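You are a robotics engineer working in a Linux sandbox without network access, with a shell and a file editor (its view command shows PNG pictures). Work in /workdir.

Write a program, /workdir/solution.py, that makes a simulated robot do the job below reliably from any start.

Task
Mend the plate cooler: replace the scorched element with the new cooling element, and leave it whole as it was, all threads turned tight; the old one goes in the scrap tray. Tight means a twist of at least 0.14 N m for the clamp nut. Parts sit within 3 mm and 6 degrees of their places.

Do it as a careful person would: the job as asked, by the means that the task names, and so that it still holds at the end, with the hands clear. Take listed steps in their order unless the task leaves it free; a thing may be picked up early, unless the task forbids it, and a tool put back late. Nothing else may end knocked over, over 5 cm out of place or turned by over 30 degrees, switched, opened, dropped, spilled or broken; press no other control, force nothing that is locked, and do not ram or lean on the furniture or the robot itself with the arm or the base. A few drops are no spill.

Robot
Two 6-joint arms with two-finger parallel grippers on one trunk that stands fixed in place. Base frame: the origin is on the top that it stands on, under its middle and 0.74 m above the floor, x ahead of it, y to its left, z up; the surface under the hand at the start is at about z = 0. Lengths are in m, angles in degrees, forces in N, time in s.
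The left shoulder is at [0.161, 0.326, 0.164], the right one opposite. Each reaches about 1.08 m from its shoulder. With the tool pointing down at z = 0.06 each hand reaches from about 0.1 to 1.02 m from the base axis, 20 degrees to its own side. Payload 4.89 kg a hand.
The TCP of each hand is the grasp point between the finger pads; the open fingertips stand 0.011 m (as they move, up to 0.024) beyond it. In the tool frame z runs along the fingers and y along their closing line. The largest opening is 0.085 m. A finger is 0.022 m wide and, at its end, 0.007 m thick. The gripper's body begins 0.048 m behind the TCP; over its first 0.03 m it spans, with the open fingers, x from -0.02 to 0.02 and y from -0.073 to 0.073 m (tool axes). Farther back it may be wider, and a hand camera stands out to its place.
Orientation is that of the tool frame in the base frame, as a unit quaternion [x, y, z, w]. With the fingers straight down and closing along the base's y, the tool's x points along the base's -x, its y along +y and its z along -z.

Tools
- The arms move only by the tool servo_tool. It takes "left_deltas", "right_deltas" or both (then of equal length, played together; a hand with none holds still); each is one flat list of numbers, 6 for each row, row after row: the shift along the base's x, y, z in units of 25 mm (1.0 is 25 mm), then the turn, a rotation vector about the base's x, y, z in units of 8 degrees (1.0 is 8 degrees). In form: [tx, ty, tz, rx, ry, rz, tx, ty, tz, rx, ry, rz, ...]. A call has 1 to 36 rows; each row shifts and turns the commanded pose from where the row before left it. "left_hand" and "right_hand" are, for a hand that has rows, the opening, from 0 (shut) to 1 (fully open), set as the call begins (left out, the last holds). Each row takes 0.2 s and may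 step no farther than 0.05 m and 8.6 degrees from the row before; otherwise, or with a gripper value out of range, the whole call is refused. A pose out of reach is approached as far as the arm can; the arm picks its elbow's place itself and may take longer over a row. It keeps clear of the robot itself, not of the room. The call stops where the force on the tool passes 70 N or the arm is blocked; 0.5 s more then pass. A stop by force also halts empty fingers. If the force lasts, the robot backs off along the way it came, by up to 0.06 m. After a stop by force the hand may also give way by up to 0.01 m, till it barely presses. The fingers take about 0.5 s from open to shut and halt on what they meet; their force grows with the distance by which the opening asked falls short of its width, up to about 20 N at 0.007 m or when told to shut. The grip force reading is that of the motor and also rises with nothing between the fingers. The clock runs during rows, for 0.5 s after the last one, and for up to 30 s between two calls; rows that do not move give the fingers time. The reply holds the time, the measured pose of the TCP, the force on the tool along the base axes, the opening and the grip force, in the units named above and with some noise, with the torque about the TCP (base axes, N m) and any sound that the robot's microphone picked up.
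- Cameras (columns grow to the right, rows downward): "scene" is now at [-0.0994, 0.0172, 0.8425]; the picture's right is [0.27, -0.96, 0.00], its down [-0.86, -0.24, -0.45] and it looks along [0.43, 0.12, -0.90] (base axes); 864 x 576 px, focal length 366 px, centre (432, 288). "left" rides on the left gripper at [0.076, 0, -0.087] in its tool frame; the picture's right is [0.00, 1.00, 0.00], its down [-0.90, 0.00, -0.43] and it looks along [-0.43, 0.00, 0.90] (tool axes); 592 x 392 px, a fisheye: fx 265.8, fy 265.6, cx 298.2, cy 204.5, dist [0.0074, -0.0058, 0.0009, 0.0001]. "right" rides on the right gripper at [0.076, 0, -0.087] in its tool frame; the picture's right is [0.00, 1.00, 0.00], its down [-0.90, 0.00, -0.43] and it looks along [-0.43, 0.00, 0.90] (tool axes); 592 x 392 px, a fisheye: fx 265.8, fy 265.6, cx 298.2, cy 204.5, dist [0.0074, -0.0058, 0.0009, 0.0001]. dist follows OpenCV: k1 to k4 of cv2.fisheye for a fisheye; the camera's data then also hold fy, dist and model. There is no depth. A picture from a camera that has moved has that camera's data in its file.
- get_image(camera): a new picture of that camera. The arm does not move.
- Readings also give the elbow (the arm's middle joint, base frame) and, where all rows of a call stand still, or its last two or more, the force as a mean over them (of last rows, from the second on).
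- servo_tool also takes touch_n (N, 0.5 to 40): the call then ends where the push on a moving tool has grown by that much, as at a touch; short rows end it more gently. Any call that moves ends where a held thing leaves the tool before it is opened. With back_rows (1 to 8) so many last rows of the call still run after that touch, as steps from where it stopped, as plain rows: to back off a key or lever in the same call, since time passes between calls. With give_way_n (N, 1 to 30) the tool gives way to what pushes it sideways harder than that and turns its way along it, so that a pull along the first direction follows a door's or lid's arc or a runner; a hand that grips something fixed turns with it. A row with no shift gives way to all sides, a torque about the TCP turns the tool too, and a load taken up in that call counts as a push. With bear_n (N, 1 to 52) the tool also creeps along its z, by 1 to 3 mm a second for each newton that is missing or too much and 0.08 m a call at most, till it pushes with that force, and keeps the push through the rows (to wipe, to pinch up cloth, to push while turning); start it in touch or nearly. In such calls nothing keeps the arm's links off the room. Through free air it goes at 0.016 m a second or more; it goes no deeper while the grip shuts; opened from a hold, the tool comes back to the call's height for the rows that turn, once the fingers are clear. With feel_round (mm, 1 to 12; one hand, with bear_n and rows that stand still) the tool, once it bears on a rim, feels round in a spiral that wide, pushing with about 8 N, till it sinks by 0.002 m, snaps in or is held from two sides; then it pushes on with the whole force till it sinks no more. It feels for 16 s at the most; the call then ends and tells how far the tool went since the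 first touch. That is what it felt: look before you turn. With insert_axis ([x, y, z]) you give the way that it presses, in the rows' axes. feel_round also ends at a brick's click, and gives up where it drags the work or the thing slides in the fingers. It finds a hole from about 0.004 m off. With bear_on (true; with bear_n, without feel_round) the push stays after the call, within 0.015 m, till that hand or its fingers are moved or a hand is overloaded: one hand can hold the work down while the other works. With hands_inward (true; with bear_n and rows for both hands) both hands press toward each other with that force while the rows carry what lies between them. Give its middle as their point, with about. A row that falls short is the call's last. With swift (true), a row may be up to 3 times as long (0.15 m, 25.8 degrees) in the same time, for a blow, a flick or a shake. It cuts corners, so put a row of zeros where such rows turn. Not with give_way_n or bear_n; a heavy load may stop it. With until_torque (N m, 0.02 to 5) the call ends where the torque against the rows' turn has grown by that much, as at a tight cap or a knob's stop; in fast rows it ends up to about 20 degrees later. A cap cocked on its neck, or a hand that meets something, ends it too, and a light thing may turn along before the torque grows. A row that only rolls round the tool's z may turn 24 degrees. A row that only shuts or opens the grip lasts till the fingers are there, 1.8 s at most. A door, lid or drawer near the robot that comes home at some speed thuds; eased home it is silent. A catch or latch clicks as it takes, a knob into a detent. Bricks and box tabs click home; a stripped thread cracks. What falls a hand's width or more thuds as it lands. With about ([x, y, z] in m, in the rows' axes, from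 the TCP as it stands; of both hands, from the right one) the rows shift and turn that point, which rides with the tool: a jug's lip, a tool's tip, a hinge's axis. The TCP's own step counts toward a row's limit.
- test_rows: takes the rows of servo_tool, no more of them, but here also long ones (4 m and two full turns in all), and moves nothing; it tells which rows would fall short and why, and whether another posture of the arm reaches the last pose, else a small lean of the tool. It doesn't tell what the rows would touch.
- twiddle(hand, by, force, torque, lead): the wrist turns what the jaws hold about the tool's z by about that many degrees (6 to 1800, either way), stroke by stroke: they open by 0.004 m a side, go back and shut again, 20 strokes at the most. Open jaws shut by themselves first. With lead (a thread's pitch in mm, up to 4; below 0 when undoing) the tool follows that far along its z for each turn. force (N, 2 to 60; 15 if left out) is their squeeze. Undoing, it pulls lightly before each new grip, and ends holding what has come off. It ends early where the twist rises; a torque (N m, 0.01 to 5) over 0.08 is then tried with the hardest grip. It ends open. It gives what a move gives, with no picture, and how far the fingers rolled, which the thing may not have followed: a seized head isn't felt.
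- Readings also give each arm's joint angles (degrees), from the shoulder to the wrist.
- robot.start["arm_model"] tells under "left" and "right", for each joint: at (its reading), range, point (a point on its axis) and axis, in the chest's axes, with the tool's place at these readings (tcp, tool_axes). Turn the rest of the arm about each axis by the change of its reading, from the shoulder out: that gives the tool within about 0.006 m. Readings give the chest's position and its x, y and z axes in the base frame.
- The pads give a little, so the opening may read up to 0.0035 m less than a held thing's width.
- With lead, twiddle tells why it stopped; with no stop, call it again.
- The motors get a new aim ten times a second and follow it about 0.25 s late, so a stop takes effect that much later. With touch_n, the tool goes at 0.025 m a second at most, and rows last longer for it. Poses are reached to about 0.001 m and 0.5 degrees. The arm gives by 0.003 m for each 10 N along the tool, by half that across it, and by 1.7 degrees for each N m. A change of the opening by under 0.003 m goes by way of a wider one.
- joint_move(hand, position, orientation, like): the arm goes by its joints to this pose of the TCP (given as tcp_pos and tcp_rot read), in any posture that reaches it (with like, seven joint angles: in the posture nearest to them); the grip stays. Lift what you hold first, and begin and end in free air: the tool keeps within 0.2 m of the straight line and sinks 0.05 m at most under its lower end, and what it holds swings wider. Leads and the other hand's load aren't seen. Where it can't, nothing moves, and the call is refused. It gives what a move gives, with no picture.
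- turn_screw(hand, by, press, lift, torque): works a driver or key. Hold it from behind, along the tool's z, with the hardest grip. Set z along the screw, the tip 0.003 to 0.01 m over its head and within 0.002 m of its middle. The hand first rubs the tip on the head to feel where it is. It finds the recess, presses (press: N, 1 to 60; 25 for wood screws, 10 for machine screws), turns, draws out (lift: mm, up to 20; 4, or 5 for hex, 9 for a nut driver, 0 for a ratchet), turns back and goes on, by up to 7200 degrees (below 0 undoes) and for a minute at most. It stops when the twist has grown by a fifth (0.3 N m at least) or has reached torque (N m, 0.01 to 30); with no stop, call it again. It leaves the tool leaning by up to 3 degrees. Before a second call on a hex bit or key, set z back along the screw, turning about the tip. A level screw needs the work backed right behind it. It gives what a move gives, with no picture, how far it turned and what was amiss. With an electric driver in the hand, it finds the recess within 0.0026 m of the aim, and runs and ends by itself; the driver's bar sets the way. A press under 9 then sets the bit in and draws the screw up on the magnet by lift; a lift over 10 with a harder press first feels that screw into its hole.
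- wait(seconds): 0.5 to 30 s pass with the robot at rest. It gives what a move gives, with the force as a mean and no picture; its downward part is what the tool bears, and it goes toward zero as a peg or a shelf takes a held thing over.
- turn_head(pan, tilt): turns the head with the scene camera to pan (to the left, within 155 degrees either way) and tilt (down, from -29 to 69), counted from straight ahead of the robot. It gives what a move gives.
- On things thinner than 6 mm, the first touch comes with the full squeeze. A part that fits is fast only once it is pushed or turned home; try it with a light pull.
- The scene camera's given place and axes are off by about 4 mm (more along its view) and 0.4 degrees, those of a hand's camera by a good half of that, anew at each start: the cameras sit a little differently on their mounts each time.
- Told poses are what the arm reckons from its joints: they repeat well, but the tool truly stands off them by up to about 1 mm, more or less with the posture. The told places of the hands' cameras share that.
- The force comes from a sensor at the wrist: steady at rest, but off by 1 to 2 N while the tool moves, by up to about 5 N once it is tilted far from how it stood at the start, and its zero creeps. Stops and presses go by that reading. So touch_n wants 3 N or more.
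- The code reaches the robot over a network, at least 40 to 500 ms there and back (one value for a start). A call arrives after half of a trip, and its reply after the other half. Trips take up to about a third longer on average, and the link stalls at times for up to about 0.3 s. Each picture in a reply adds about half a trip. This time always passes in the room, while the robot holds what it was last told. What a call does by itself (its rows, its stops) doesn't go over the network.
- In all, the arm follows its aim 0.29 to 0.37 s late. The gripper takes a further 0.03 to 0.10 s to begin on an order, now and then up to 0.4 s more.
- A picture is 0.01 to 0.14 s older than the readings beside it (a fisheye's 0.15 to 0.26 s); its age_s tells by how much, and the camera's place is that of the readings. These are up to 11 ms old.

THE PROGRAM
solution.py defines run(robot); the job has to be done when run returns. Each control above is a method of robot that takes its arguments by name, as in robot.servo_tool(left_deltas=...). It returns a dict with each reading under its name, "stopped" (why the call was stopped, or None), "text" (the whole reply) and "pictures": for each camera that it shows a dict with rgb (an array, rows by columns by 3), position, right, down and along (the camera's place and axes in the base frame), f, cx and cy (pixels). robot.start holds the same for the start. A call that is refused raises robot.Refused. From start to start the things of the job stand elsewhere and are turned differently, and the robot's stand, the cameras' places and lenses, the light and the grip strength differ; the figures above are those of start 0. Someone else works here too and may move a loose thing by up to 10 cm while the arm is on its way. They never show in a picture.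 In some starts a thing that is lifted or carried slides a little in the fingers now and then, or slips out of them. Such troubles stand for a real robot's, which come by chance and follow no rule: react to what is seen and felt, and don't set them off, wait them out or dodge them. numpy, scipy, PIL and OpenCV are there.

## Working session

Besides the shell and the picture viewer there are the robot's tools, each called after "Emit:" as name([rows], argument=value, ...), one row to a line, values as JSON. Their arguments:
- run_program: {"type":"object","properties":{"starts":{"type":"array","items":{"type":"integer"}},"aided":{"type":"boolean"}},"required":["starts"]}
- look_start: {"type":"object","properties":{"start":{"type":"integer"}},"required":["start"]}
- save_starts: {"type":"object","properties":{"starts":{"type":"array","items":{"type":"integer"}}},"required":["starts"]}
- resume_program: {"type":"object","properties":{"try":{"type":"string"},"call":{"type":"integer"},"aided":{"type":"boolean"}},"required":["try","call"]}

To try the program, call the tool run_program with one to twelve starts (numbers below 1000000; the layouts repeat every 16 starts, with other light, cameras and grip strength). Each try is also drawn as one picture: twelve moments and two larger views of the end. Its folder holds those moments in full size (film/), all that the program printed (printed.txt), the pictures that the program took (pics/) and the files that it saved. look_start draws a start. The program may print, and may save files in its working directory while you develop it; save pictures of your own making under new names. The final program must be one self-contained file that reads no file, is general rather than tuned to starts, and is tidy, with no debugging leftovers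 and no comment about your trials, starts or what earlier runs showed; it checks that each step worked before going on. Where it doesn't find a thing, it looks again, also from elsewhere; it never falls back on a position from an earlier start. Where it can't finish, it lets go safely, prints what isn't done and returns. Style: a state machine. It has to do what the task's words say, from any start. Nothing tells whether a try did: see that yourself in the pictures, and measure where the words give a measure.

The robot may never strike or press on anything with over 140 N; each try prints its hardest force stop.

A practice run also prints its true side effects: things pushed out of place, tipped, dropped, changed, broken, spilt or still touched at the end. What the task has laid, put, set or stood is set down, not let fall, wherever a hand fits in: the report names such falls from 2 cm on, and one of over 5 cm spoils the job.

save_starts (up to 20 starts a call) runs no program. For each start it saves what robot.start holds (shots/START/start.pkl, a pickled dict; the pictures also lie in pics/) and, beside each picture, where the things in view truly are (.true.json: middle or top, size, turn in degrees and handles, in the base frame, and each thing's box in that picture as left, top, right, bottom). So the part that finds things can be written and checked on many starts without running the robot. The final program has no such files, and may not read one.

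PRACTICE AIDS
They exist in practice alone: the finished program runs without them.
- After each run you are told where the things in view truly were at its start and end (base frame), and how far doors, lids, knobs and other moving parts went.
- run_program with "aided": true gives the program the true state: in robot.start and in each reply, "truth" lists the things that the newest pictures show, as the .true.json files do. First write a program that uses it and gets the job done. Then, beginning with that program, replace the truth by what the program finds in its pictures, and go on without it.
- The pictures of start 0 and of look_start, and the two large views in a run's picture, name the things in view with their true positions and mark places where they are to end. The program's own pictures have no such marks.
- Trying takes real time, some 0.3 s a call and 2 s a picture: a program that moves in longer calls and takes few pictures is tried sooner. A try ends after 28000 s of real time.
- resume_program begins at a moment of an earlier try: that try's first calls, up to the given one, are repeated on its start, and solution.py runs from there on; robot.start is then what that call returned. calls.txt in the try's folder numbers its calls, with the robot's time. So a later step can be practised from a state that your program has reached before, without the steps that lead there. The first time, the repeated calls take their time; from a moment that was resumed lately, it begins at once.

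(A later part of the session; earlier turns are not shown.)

View /workdir/v/scenes0.png

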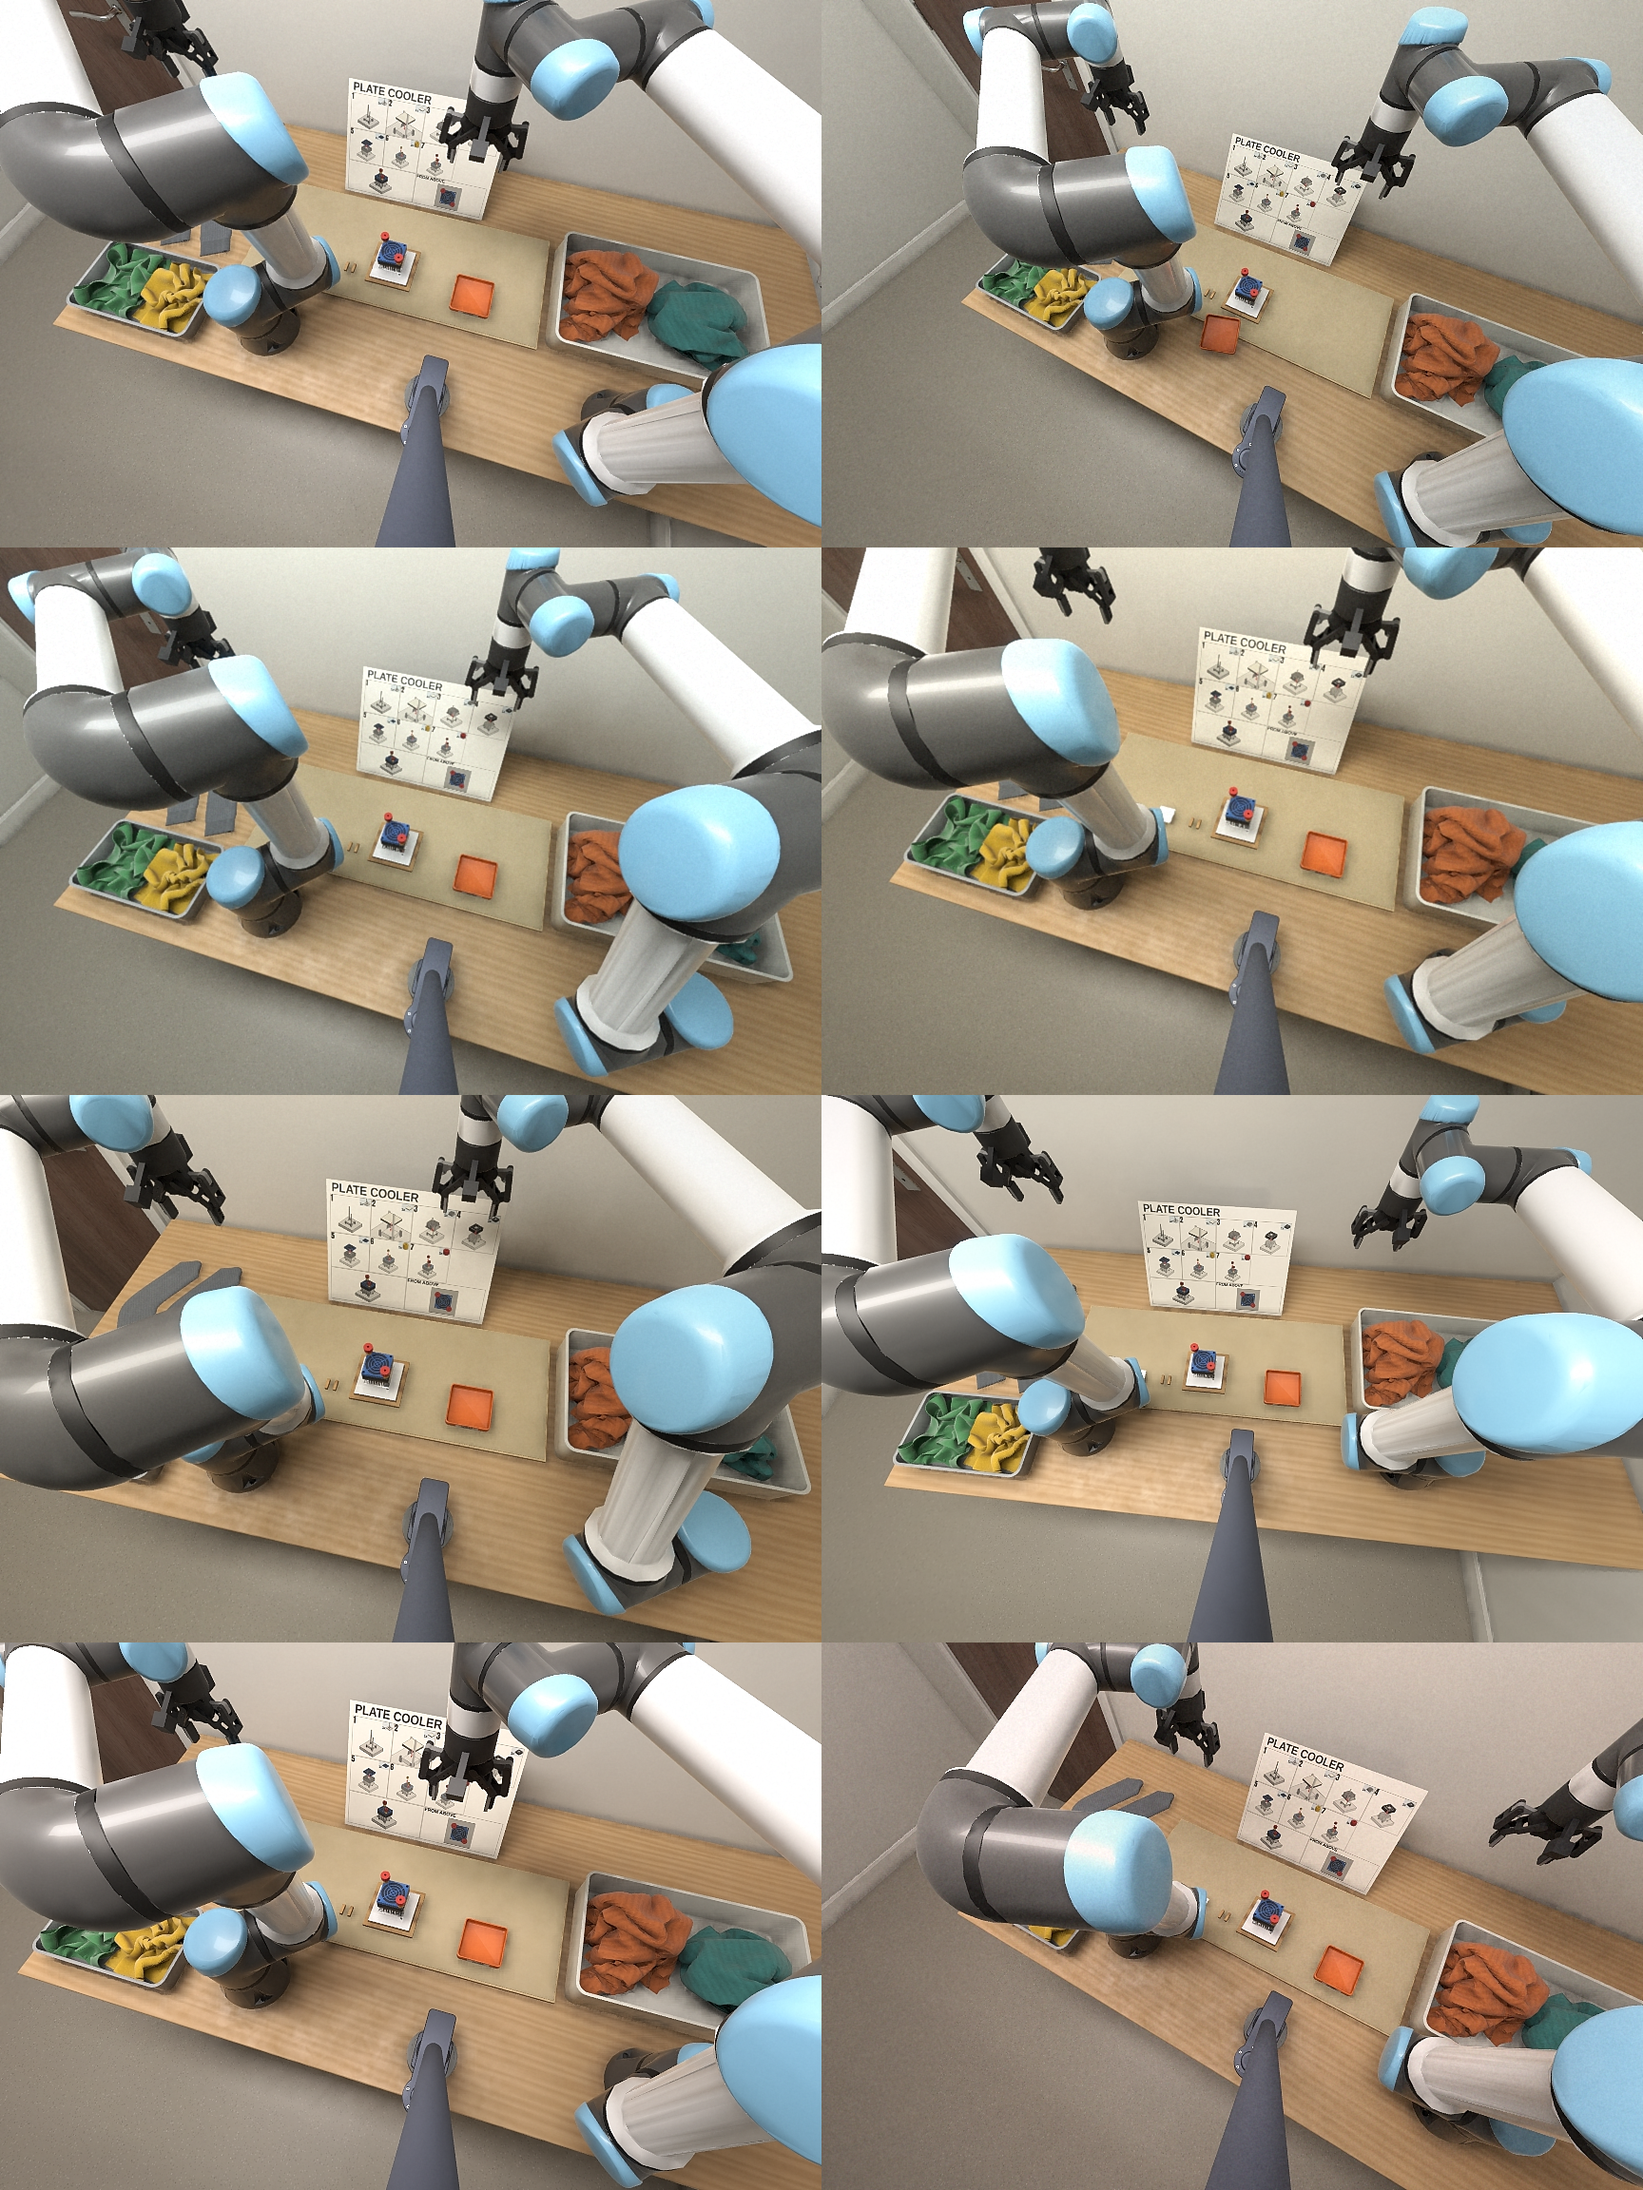

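```bash
cd /workdir; python3 -c "
from PIL import Image
W=Image.new('RGB',(420*4,300*2))
for i in range(8):
    W.paste(Image.open(f'shots/{8+i}/pics/000_scene.png').crop((220,110,640,410)),(420*(i%4),300*(i//4)))
W.save(f'v/scenes1.png')
"; grep -h -o '{"name": "scrap tray", "centre"[^}]*}' shots/1/pics/*.true.json; python3 - <<'E'
import json,glob
names={}
for f in glob.glob('/workdir/shots/*/pics/*.true.json'):
    for t in json.load(open(f))['things']:
        names.setdefault(t['name'],set()).add(tuple(t.get('centre',[])))
for k,v in names.items(): print(k,sorted(v))
E
```

```text
cooling element [(0.215, 0.31, 0.022), (0.265, 0.31, 0.022), (0.265, 0.36, 0.022)]
heat sink [(0.25, 0.12, 0.053), (0.3, 0.12, 0.053), (0.3, 0.17, 0.053)]
square fan [(0.25, 0.12, 0.075), (0.3, 0.12, 0.075), (0.3, 0.17, 0.075)]
filter guard [(0.25, 0.12, 0.09), (0.3, 0.12, 0.09), (0.3, 0.17, 0.09)]
stud collar [(0.225, 0.095, 0.1), (0.275, 0.095, 0.1), (0.275, 0.145, 0.1), (0.325, 0.145, 0.1), (0.325, 0.195, 0.1)]
clamp nut [(0.225, 0.095, 0.113), (0.275, 0.095, 0.113), (0.275, 0.145, 0.113), (0.325, 0.145, 0.113), (0.325, 0.195, 0.113)]
scrap tray [(), (0.22, -0.1, 0.02), (0.27, -0.1, 0.02), (0.27, -0.05, 0.02)]
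cooler leaflet [(0.565, 0.12, 0.133), (0.613, 0.158, 0.133), (0.614, 0.18, 0.133), (0.615, 0.12, 0.133), (0.615, 0.17, 0.133), (0.617, 0.158, 0.133), (0.622, 0.192, 0.133)]
grey work sock [(0.341, 0.651, 0.003), (0.39, 0.651, 0.003), (0.39, 0.701, 0.003), (0.39, 0.826, 0.003), (0.391, 0.701, 0.003), (0.391, 0.826, 0.003)]
beige project board [(0.29, 0.12, 0.01), (0.34, 0.12, 0.01), (0.34, 0.17, 0.01)]
cold plate [(0.3, 0.12, 0.062), (0.3, 0.17, 0.062)]
orange t-shirt [(0.333, -0.411, 0.046)]
washing basket [(0.308, -0.527, 0.043)]
yellow duster [(0.066, 0.671, 0.02)]
```

View /workdir/v/scenes1.png

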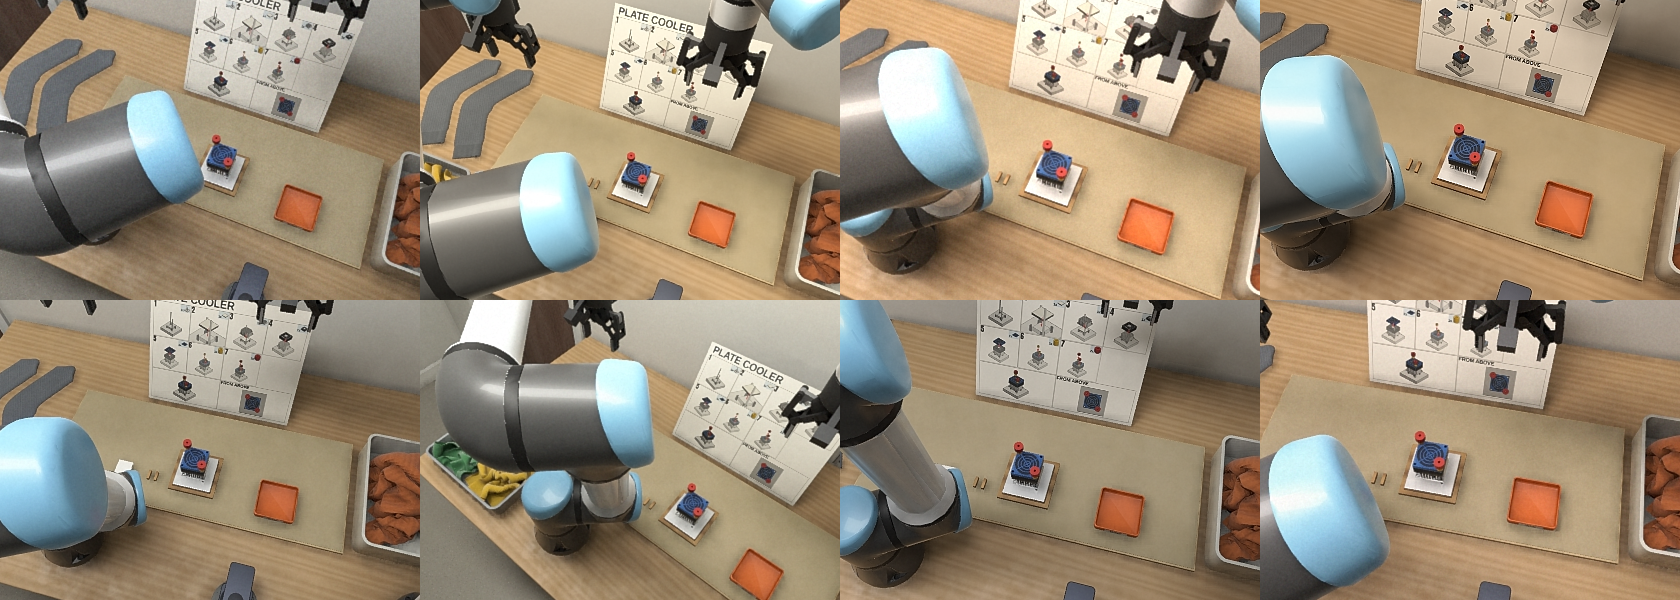

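Emit:
look_start(start=1)

```text
clock: 0.0
left_tcp_pos: [0.44, 0.5916, 0.3747]
left_tcp_rot: [0.0, 1.0, 0.0, 0.0]
left_wrist_force: [0.0, 0.0, 0.0]
left_wrist_torque: [0.0, 0.0, 0.0]
left_opening: 0.0853
left_gripper_force: 0.1
left_joint angles: [-43.0, -12.9, 0.0, 97.2, 84.3, 90.0, -43.0]
left_elbow: [-0.005, 0.35, 0.5779]
right_tcp_pos: [0.4746, 0.0021, 0.3839]
right_tcp_rot: [-0.001, 1.0, 0.0, 0.0]
right_wrist_force: [0.0, 0.0, 0.0]
right_wrist_torque: [0.0, 0.0, 0.0]
right_opening: 0.0853
right_gripper_force: 0.0
right_joint angles: [32.4, 11.8, 0.0, 71.5, 83.2, 90.0, 32.4]
right_elbow: [0.1302, -0.3669, 0.5799]
chest position: [-0.0001, -0.0, 0.164]
chest axes: [[1.0, 0.0004, 0.0], [-0.0004, 1.0, 0.0], [0.0, 0.0, 1.0]]
head pan, tilt: [26.0, 58.5]
pictures: runs/002_start1/pics/000_scene.png, runs/002_start1/pics/000_right.png, runs/002_start1/pics/000_left.png
```

View /workdir/runs/002_start1/pics/000_scene.png

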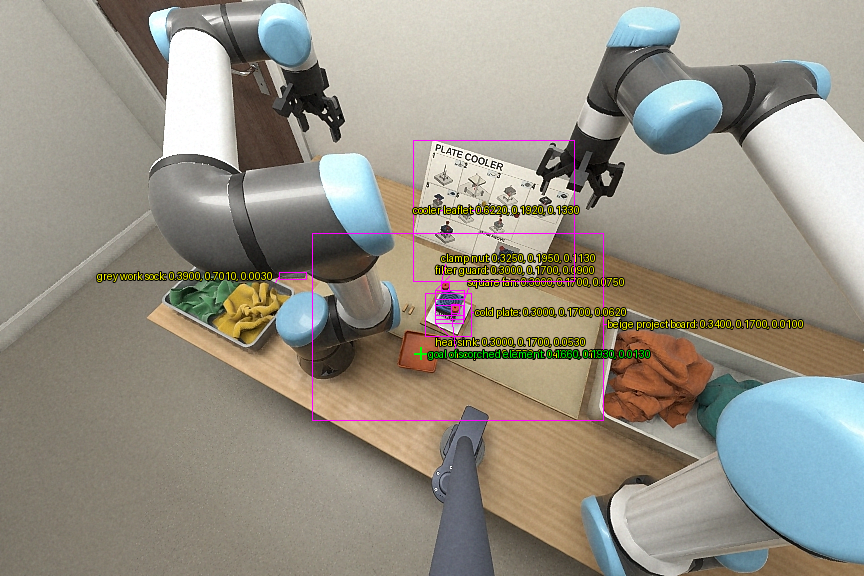

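View /workdir/runs/002_start1/pics/000_right.png

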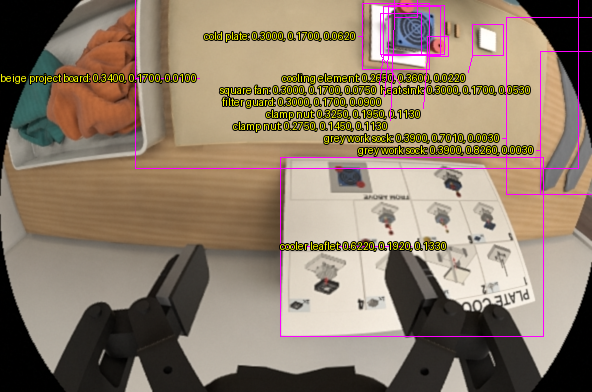

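```bash
cd /workdir; mkdir -p dev; cat > dev/base.py <<'E'
import numpy as np, pickle, time
from scipy.spatial.transform import Rotation as Rot

DOWN = Rot.from_quat([0, 1, 0, 0])

def ori(yaw=0.0, pitch=0.0, roll=0.0):
    return Rot.from_euler('z', yaw, degrees=True) * Rot.from_euler('y', pitch, degrees=True) * Rot.from_euler('x', roll, degrees=True) * DOWN

class R:
    def __init__(s, robot):
        s.r = robot; s.last = robot.start; s.shots = []
    def pose(s, h):
        return np.array(s.last[h + '_tcp_pos']), Rot.from_quat(s.last[h + '_tcp_rot'])
    def upd(s, rep):
        s.last = rep
        return rep
    def move(s, h, p, rot=None, step=0.03, ang=7.5, hold=0, opening=None, **kw):
        p0, r0 = s.pose(h)
        if rot is None: rot = r0
        d = np.array(p) - p0; w = (rot * r0.inv()).as_rotvec(degrees=True)
        n = max(1, int(np.ceil(np.linalg.norm(d) / step)), int(np.ceil(np.linalg.norm(w) / ang)))
        rows = [list(d / n / 0.025) + list(w / n / 8)] * n + [[0] * 6] * hold
        while rows:
            a = {h + '_deltas': [float(x) for r in rows[:36] for x in r]}
            if opening is not None: a[h + '_hand'] = opening
            rep = s.upd(s.r.servo_tool(**a, **kw)); rows = rows[36:]
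            if rep['stopped']: print('stopped', rep['stopped']); break
        return rep
    def shot(s, cam, tag=''):
        rep = s.r.get_image(camera=cam)
        s.shots.append((tag, cam, rep['pictures'][cam], {k: v for k, v in s.last.items() if k not in ('pictures', 'text')}))
        return rep
    def save(s, name='shots.pkl'):
        pickle.dump(s.shots, open(name, 'wb'))
E
cat dev/base.py > solution.py; cat >> solution.py <<'E'

def run(robot):
    r = R(robot)
    c = np.array([0.3, 0.17, 0.0])
    t=time.time()
    rep = r.move('right', c + [0.03, 0, 0.25], ori(0))
    print(time.time()-t, rep['text'], list(rep.keys()), list(rep['pictures'].keys()))
    t=time.time()
    rep = r.shot('right', 'top')
    print(time.time()-t, rep['text'], list(rep.keys()))
    r.move('right', c + [0.03, 0, 0.16], ori(0)); r.shot('right', 'top2')
    r.move('right', c + [0.076, 0, 0.16], ori(0)); r.shot('right', 'top3')
    r.move('right', c + [0.076, 0.1, 0.16], ori(0)); r.shot('right', 'top4')
    r.move('right', c + [0.02, 0.11, 0.16], ori(0)); r.shot('right', 'top5')
    r.move('right', c + [0.02, 0.11, 0.07], ori(0)); r.shot('right', 'rails')
    r.move('right', c + [0.02, 0.11, 0.18], ori(0))
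    r.move('right', c + [0.0, -0.08, 0.18], ori(90))
    r.move('right', c + [0.0, -0.08, 0.09], ori(90, -30)); r.shot('right', 'side')
    r.move('right', c + [0.0, -0.065, 0.055], ori(90, -40)); r.shot('right', 'side2')
    r.move('right', c + [0.0, -0.08, 0.2], ori(90))
    r.move('right', c + [0.08, 0.0, 0.2], ori(0, -40)); r.shot('right', 'leaf')
    r.move('right', c + [0.17, 0.1, 0.2], ori(0, -45)); r.shot('right', 'leaf2')
    r.move('right', c + [0.17, -0.1, 0.2], ori(0, -45)); rep=r.shot('right', 'leaf3')
    print(rep.get('truth'))
    r.save()
E
```

```text
(no output)
```

Emit:
run_program(starts=[0], aided=true)

```text
start 0: the program ran to its end; ended at 26 s after 25 calls; force stops 0; side effects: none; picture: runs/003_start0/film.png
truly, at the start (base frame, m): cooling element middle [0.265, 0.36, 0.022], turned -90.0 degrees; heat sink middle [0.3, 0.17, 0.053], turned -90.0 degrees; square fan middle [0.3, 0.17, 0.075], turned -90.0 degrees; filter guard middle [0.3, 0.17, 0.09], turned -90.0 degrees; stud collar middle [0.325, 0.195, 0.1], turned -90.0 degrees; stud collar middle [0.275, 0.145, 0.1], turned -90.0 degrees; clamp nut middle [0.325, 0.195, 0.113], turned -90.0 degrees; clamp nut middle [0.275, 0.145, 0.113], turned -90.0 degrees; scrap tray top [0.27, -0.05, 0.015], turned 90.0 degrees; scrap tray middle [0.27, -0.05, 0.02], turned -90.0 degrees; cold plate middle [0.3, 0.17, 0.062], turned -90.0 degrees; beige project board middle [0.34, 0.17, 0.01], turned -90.0 degrees; cooler leaflet middle [0.614, 0.18, 0.133], turned -90.0 degrees; grey work sock middle [0.391, 0.701, 0.003], its own corners (two of the hem, then the upper outer ends) [[0.575, 0.649, 0.006], [0.391, 0.79, 0.001], [0.189, 0.693, 0.002],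 [0.227, 0.622, 0.005]], the middle of its top edge [0.413, 0.689, 0.002], 100% lying open; grey work sock middle [0.391, 0.826, 0.003], its own corners (two of the hem, then the upper outer ends) [[0.575, 0.774, 0.006], [0.391, 0.915, 0.001], [0.189, 0.818, 0.002], [0.227, 0.747, 0.005]], the middle of its top edge [0.413, 0.814, 0.002], 100% lying open
truly, at the end (base frame, m): cooling element middle [0.265, 0.36, 0.022], turned -90.0 degrees; heat sink middle [0.3, 0.17, 0.053], turned -90.0 degrees; square fan middle [0.3, 0.17, 0.075], turned -90.0 degrees; filter guard middle [0.3, 0.17, 0.09], turned -90.0 degrees; stud collar middle [0.325, 0.195, 0.1], turned -90.0 degrees; stud collar middle [0.275, 0.145, 0.1], turned -90.0 degrees; clamp nut middle [0.325, 0.195, 0.113], turned -90.0 degrees; clamp nut middle [0.275, 0.145, 0.113], turned -90.0 degrees; scrap tray top [0.27, -0.05, 0.015], turned 90.0 degrees; cooler leaflet middle [0.614, 0.18, 0.133], turned -90.0 degrees; beige project board middle [0.34, 0.17, 0.01], turned -90.0 degrees; cold plate middle [0.3, 0.17, 0.062], turned -90.0 degrees; scrap tray middle [0.27, -0.05, 0.02], turned -90.0 degrees; grey work sock middle [0.391, 0.701, 0.003], its own corners (two of the hem, then the upper outer ends) [[0.575, 0.649, 0.006], [0.391, 0.79, 0.001], [0.189, 0.693, 0.002], [0.227, 0.622, 0.005]], the middle of its top edge [0.413, 0.689, 0.002], 100% lying open; grey work sock middle [0.391, 0.826, 0.003], its own corners (two of the hem, then the upper outer ends) [[0.575, 0.774, 0.006], [0.391, 0.915, 0.001], [0.189, 0.818, 0.002], [0.227, 0.747, 0.005]], the middle of its top edge [0.413, 0.814, 0.002], 100% lying open
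'stopped', 'text', 'taken', 'truth', 'pictures']
[{'name': 'cooling element', 'centre': [0.265, 0.36, 0.022], 'size': [0.04, 0.04, 0.005], 'yaw': -90.0, 'tilt': 0, 'foot_top_z': [0.02, 0.025]}, {'name': 'heat sink', 'centre': [0.3, 0.17, 0.053], 'size': [0.059, 0.059, 0.024], 'yaw': -90.0, 'tilt': 0, 'foot_top_z': [0.041, 0.065]}, {'name': 'square fan', 'centre': [0.3, 0.17, 0.075], 'size': [0.059, 0.059, 0.02], 'yaw': -90.0, 'tilt': 0, 'foot_top_z': [0.065, 0.085]}, {'name': 'filter guard', 'centre': [0.3, 0.17, 0.09], 'size': [0.059, 0.059, 0.009], 'yaw': -90.0, 'tilt': 0, 'foot_top_z': [0.085, 0.094]}, {'name': 'stud collar', 'centre': [0.325, 0.195, 0.1], 'size': [0.013, 0.013, 0.011], 'yaw': -90.0, 'tilt': 0, 'foot_top_z': [0.094, 0.105]}, {'name': 'stud collar', 'centre': [0.275, 0.145, 0.1], 'size': [0.013, 0.013, 0.011], 'yaw': -90.0, 'tilt': 0, 'foot_top_z': [0.094, 0.105]}, {'name': 'clamp nut', 'centre': [0.325, 0.195, 0.113], 'size': [0.021, 0.021, 0.015], 'yaw': -90.0, 'tilt': 0, 'foot_top_z': [0.105, 0.12]}, {'name': 'clamp nut', 'centre': [0.275, 0.145, 0.113], 'size': [0.021, 0.021, 0.015], 'yaw': -90.0, 'tilt': 0, 'foot_top_z': [0.105, 0.12]}, {'name': 'scrap tray', 'top': [0.27, -0.05, 0.015], 'size': [0.09, 0.09], 'yaw': 90.0}, {'name': 'cooler leaflet', 'centre': [0.614, 0.18, 0.133], 'size': [0.42, 0.193, 0.265], 'yaw': -90.0, 'tilt': 0, 'foot_top_z': [0.0, 0.265]}, {'name': 'beige project board', 'centre': [0.34, 0.17, 0.01], 'size': [0.8, 0.32, 0.02], 'yaw': -90.0, 'tilt': 0, 'foot_top_z': [0.0, 0.02]}, {'name': 'cold plate', 'centre': [0.3, 0.17, 0.062], 'size': [0.1, 0.1, 0.101], 'yaw': -90.0, 'tilt': 0, 'foot_top_z': [0.011, 0.112]}, {'name': 'scrap tray', 'centre': [0.27, -0.05, 0.02], 'size': [0.1, 0.1, 0.018], 'yaw': -90.0, 'tilt': 0, 'foot_top_z':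 [0.011, 0.029]}, {'name': 'grey work sock', 'centre': [0.391, 0.701, 0.003], 'corners': [[0.189, 0.693, 0.002], [0.227, 0.622, 0.005], [0.572, 0.645, 0.006], [0.564, 0.705, 0.005]], 'top_z': 0.01, 'own_corners': [[0.575, 0.649, 0.006], [0.391, 0.79, 0.001], [0.189, 0.693, 0.002], [0.227, 0.622, 0.005]], 'lies_open': 1.0, 'neck': [0.413, 0.689, 0.002]}, {'name': 'grey work sock', 'centre': [0.391, 0.826, 0.003], 'corners': [[0.189, 0.818, 0.002], [0.227, 0.747, 0.005], [0.572, 0.77, 0.006], [0.564, 0.83, 0.005]], 'top_z': 0.01, 'own_corners': [[0.575, 0.774, 0.006], [0.391, 0.915, 0.001], [0.189, 0.818, 0.002], [0.227, 0.747, 0.005]], 'lies_open': 1.0, 'neck': [0.413, 0.814, 0.002]}]
```

```bash
cd /workdir; ls -R runs/003_start0 | head -80; head -c 3000 runs/003_start0/printed.txt; cat runs/003_start0/calls.txt | cut -c1-200 | head
```

```text
runs/003_start0:
calls.txt
film
film.png
pics
printed.txt
shots.pkl
solution.py

runs/003_start0/film:
00_0s.png
01_0s.png
02_5s.png
03_5s.png
04_13s.png
05_13s.png
06_18s.png
07_18s.png
08_24s.png
09_24s.png
10_26s.png
11_26s.png

runs/003_start0/pics:
000_left.json
000_left.png
000_right.json
000_right.png
000_scene.json
000_scene.png
002_right.json
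002_right.png
004_right.json
004_right.png
007_right.json
007_right.png
009_right.json
009_right.png
011_right.json
011_right.png
013_right.json
013_right.png
018_right.json
018_right.png
020_right.json
020_right.png
024_right.json
024_right.png
027_right.json
027_right.png
029_right.json
029_right.png
1.388749361038208 clock: 2.1
left_tcp_pos: [0.438, 0.6309, 0.3775]
left_tcp_rot: [0.0, 1.0, 0.0, 0.0]
left_wrist_force: [0.1, -0.5, -0.1]
left_wrist_torque: [0.05, 0.0, 0.01]
left_opening: 0.0853
left_gripper_force: 0.1
left_joint angles: [-47.2, -10.7, 0.0, 95.1, 84.4, 90.0, -47.2]
left_elbow: [0.0121, 0.3571, 0.5821]
right_tcp_pos: [0.3297, 0.1703, 0.2503]
right_tcp_rot: [0.0, 1.0, -0.001, 0.0]
right_wrist_force: [0.1, 0.8, -0.2]
right_wrist_torque: [-0.11, 0.01, -0.01]
right_opening: 0.0853
right_gripper_force: 0.0
right_joint angles: [53.6, 20.6, 0.0, 79.6, 100.1, 90.1, 53.6]
right_elbow: [0.143, -0.2961, 0.5621]
right joints allow a turn about the tool's z of: [120.0, -220.0]
chest position: [0.0002, -0.0, 0.1638]
chest axes: [[1.0, 0.0, 0.0], [0.0, 1.0, 0.0], [0.0, 0.0, 1.0]]
head pan, tilt: [15.9, 63.5] ['stopped', 'text', 'clock', 'left_tcp_pos', 'left_tcp_rot', 'left_wrist_force', 'left_wrist_torque', 'left_opening', 'left_gripper_force', 'left_joint angles', 'left_elbow', 'right_tcp_pos', 'right_tcp_rot', 'right_wrist_force', 'right_wrist_torque', 'right_opening', 'right_gripper_force', 'right_joint angles', 'right_elbow', "right joints allow a turn about the tool's z of", 'chest position', 'chest axes', 'head pan, tilt', 'truth', 'pictures'] []
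0.8481850624084473 taken ['stopped', 'text', 'taken', 'truth', 'pictures']
[{'name': 'cooling element', 'centre': [0.265, 0.36, 0.022], 'size': [0.04, 0.04, 0.005], 'yaw': -90.0, 'tilt': 0, 'foot_top_z': [0.02, 0.025]}, {'name': 'heat sink', 'centre': [0.3, 0.17, 0.053], 'size': [0.059, 0.059, 0.024], 'yaw': -90.0, 'tilt': 0, 'foot_top_z': [0.041, 0.065]}, {'name': 'square fan', 'centre': [0.3, 0.17, 0.075], 'size': [0.059, 0.059, 0.02], 'yaw': -90.0, 'tilt': 0, 'foot_top_z': [0.065, 0.085]}, {'name': 'filter guard', 'centre': [0.3, 0.17, 0.09], 'size': [0.059, 0.059, 0.009], 'yaw': -90.0, 'tilt': 0, 'foot_top_z': [0.085, 0.094]}, {'name': 'stud collar', 'centre': [0.325, 0.195, 0.1], 'size': [0.013, 0.013, 0.011], 'yaw': -90.0, 'tilt': 0, 'foot_top_z': [0.094, 0.105]}, {'name': 'stud collar', 'centre': [0.275, 0.145, 0.1], 'size': [0.013, 0.013, 0.011], 'yaw': -90.0, 'tilt': 0, 'foot_top_z': [0.094, 0.105]}, {'name': 'clamp nut', 'centre': [0.325, 0.195, 0.113], 'size': [0.021, 0.021, 0.015], 'yaw': -90.0, 'tilt': 0, 'foot_top_z': [0.105, 0.12]}, {'name': 'clamp nut', 'centre': [0.275, 0.145, 0.113], 'size': [0.021, 0.021, 0.015], 'yaw': -90.0, 'tilt': 0, 'foot_top_z': [0.105, 0.12]}, {'name': 'scrap tray', 'top': [0.27, -0.05, 0.015], 'size': [0.09, 0.09], 'yaw': 90.0}, {'name': 'cooler leaflet', 'centre': [0.614, 0.18, 0.133], 'size': [0.42, 0.193, 0.265], 'yaw': -90.0, 'tilt': 0, 'foot_top_z': [0.0, 0.265]}, {'name': 'beige project board', 'centre': [0.34, 0.17, 0.01], 'size': [0.8, 0.32, 0.02], 'yaw': -90.0, 'tilt': 0, 'foot_top_z': [0.0, 0.02]}, {'name': 'cold plate', 'centre': [0.3, 0.17, 0.062], 'size': [0.1, 0.1, 0.101], 'yaw': -90.0, 'tilt': 0, 'foot_top_z': [0.011, 0.112]}, {'name': '1 2.1 s servo_tool
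2 2.2 s get_image
3 3.8 s servo_tool
4 3.9 s get_image
5 5.1 s servo_tool
6 5.1 s get_image
7 6.7 s servo_tool
8 6.8 s get_image
9 8.0 s servo_tool
10 8.0 s get_image
```

```bash
cd /workdir; cat > dev/mont.py <<'E'
import sys,pickle,cv2,numpy as np
def mont(ims,out,cols=2,scale=1.5,labels=None):
    ims=[cv2.resize(i,None,fx=scale,fy=scale,interpolation=cv2.INTER_CUBIC) for i in ims]
    h=max(i.shape[0] for i in ims); w=max(i.shape[1] for i in ims)
    rows=(len(ims)+cols-1)//cols
    W=np.zeros((rows*h,cols*w,3),np.uint8)
    for k,i in enumerate(ims):
        i=np.ascontiguousarray(i)
        if labels: cv2.putText(i,str(labels[k]),(4,16),0,0.55,(255,255,0),2)
        W[k//cols*h:k//cols*h+i.shape[0],k%cols*w:k%cols*w+i.shape[1]]=i
    cv2.imwrite(out,W[:,:,::-1])
if __name__=='__main__':
    S=pickle.load(open(sys.argv[1],'rb'))
    idx=[int(x) for x in sys.argv[2].split(',')]
    mont([S[i][2]['rgb'] for i in idx],'/workdir/v/m.png',cols=int(sys.argv[3]),scale=float(sys.argv[4]),labels=[f'{i} {S[i][0]}' for i in idx])
E
python3 dev/mont.py runs/003_start0/shots.pkl 1,2,4,5,6,7 2 1.4
```

```text
(no output)
```

View /workdir/v/m.png

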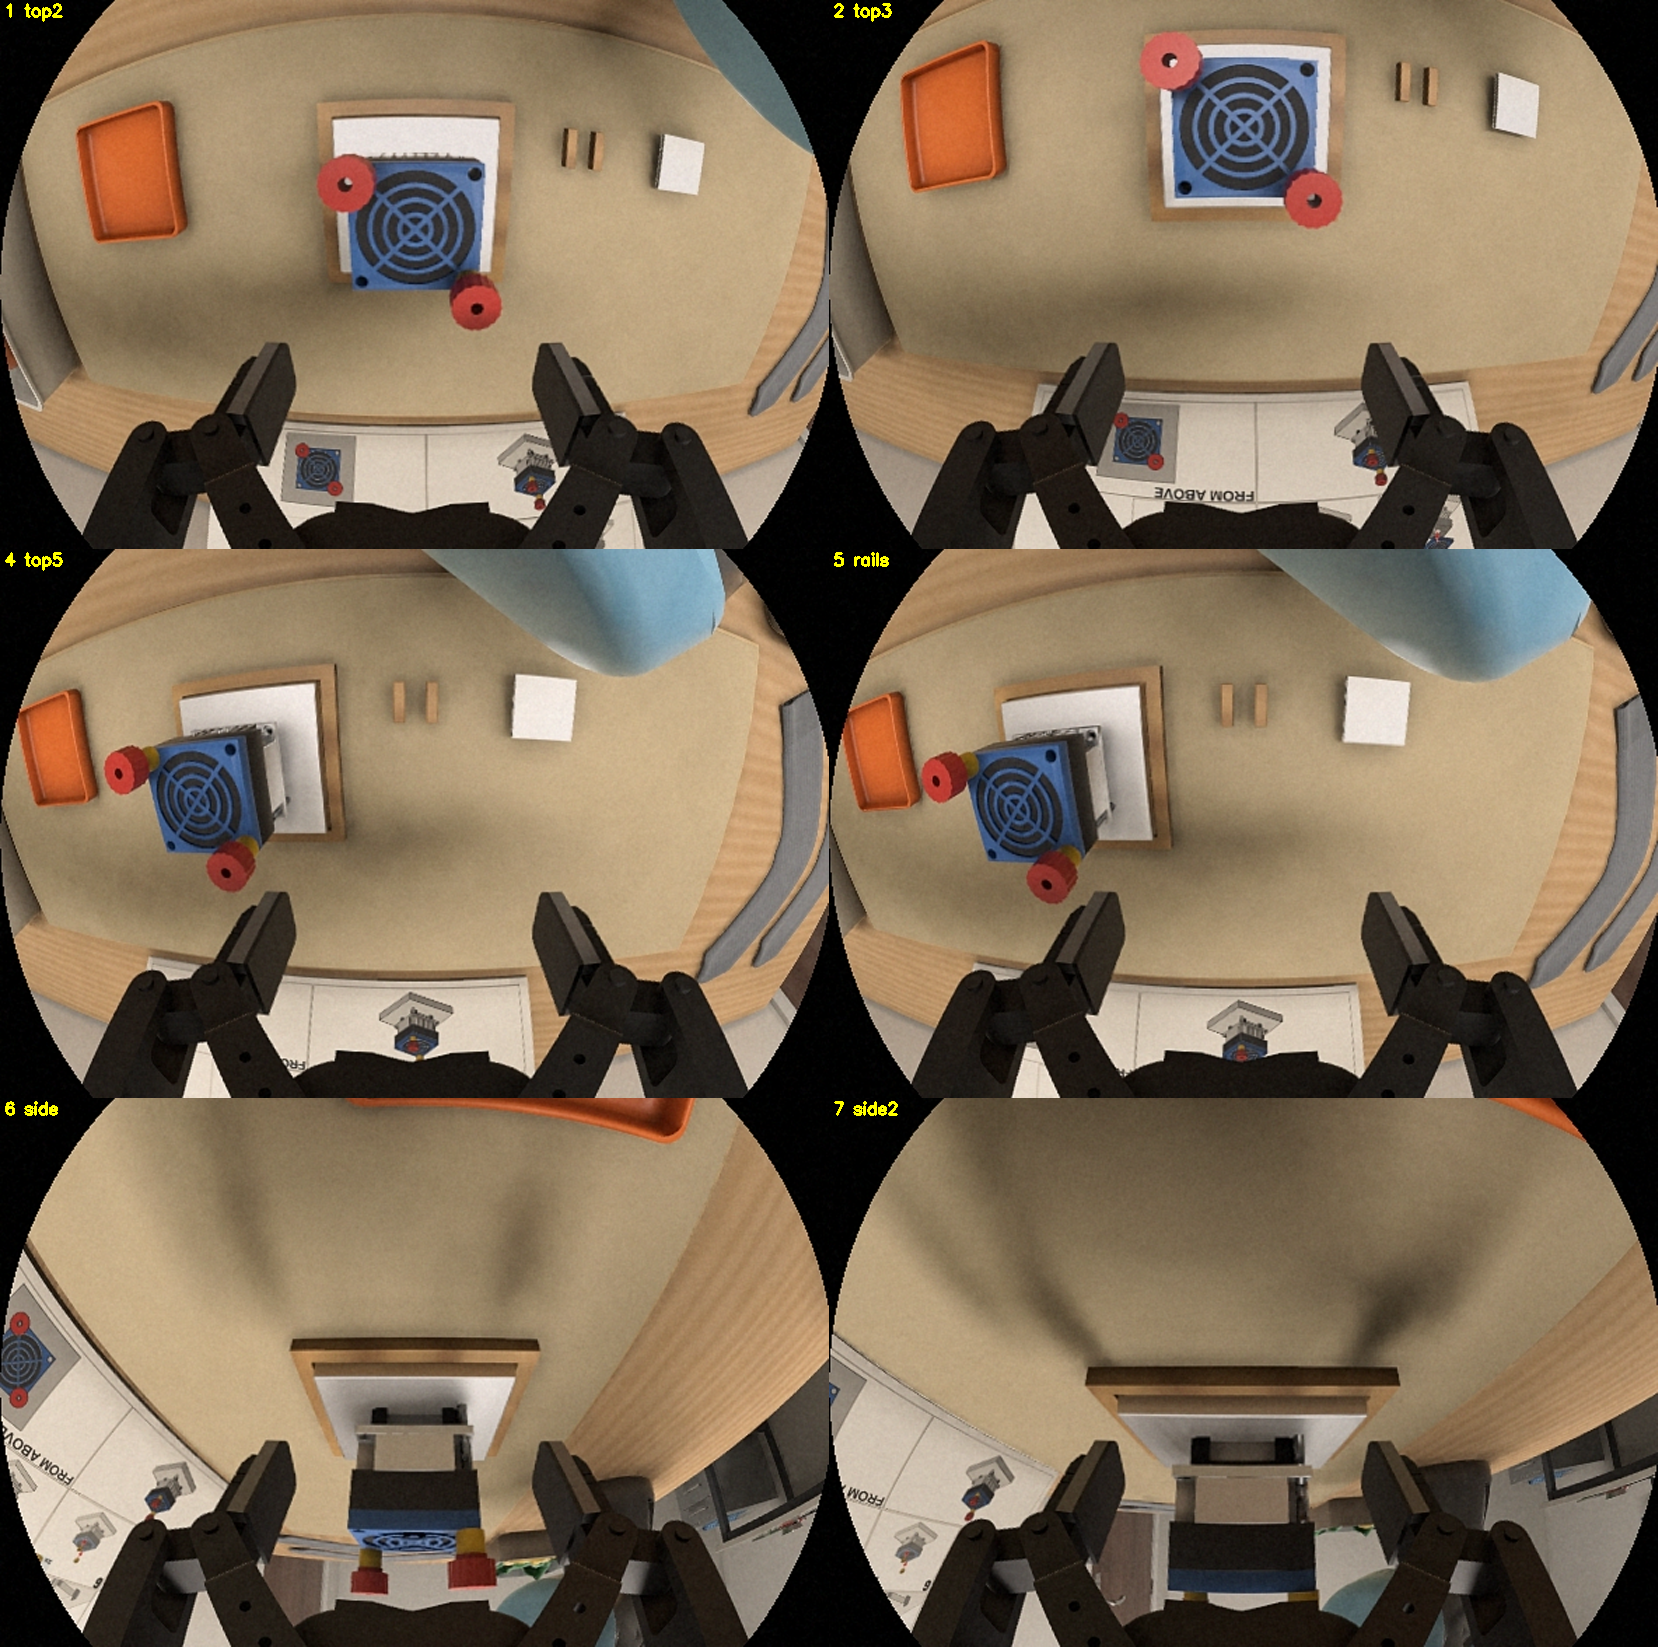

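```bash
cd /workdir; python3 - <<'E'
import pickle,cv2,sys
sys.path.insert(0,'dev')
from mont import mont
S=pickle.load(open('runs/003_start0/shots.pkl','rb'))
ims=[S[9][2]['rgb'][::-1,::-1],S[10][2]['rgb'][::-1,::-1]]
ims+= [cv2.resize(S[7][2]['rgb'][::-1,::-1][20:216,148:444],None,fx=2,fy=2,interpolation=cv2.INTER_CUBIC), cv2.resize(S[6][2]['rgb'][::-1,::-1][30:226,148:444],None,fx=2,fy=2,interpolation=cv2.INTER_CUBIC)]
mont(ims,'v/m.png',2,1.5)
for s in S: print(s[0], s[3]['right_tcp_pos'], s[3]['stopped'])
E
```

```text
top [0.3297, 0.1703, 0.2503] None
top2 [0.33, 0.1698, 0.1605] None
top3 [0.3755, 0.1697, 0.1593] None
top4 [0.376, 0.2701, 0.1598] None
top5 [0.321, 0.2799, 0.1605] None
rails [0.321, 0.2802, 0.1517] None
side [0.3009, 0.0896, 0.0905] None
side2 [0.2994, 0.1046, 0.0553] None
leaf [0.3803, 0.1698, 0.1994] None
leaf2 [0.4702, 0.2694, 0.1999] None
leaf3 [0.4702, 0.0703, 0.1996] None
```

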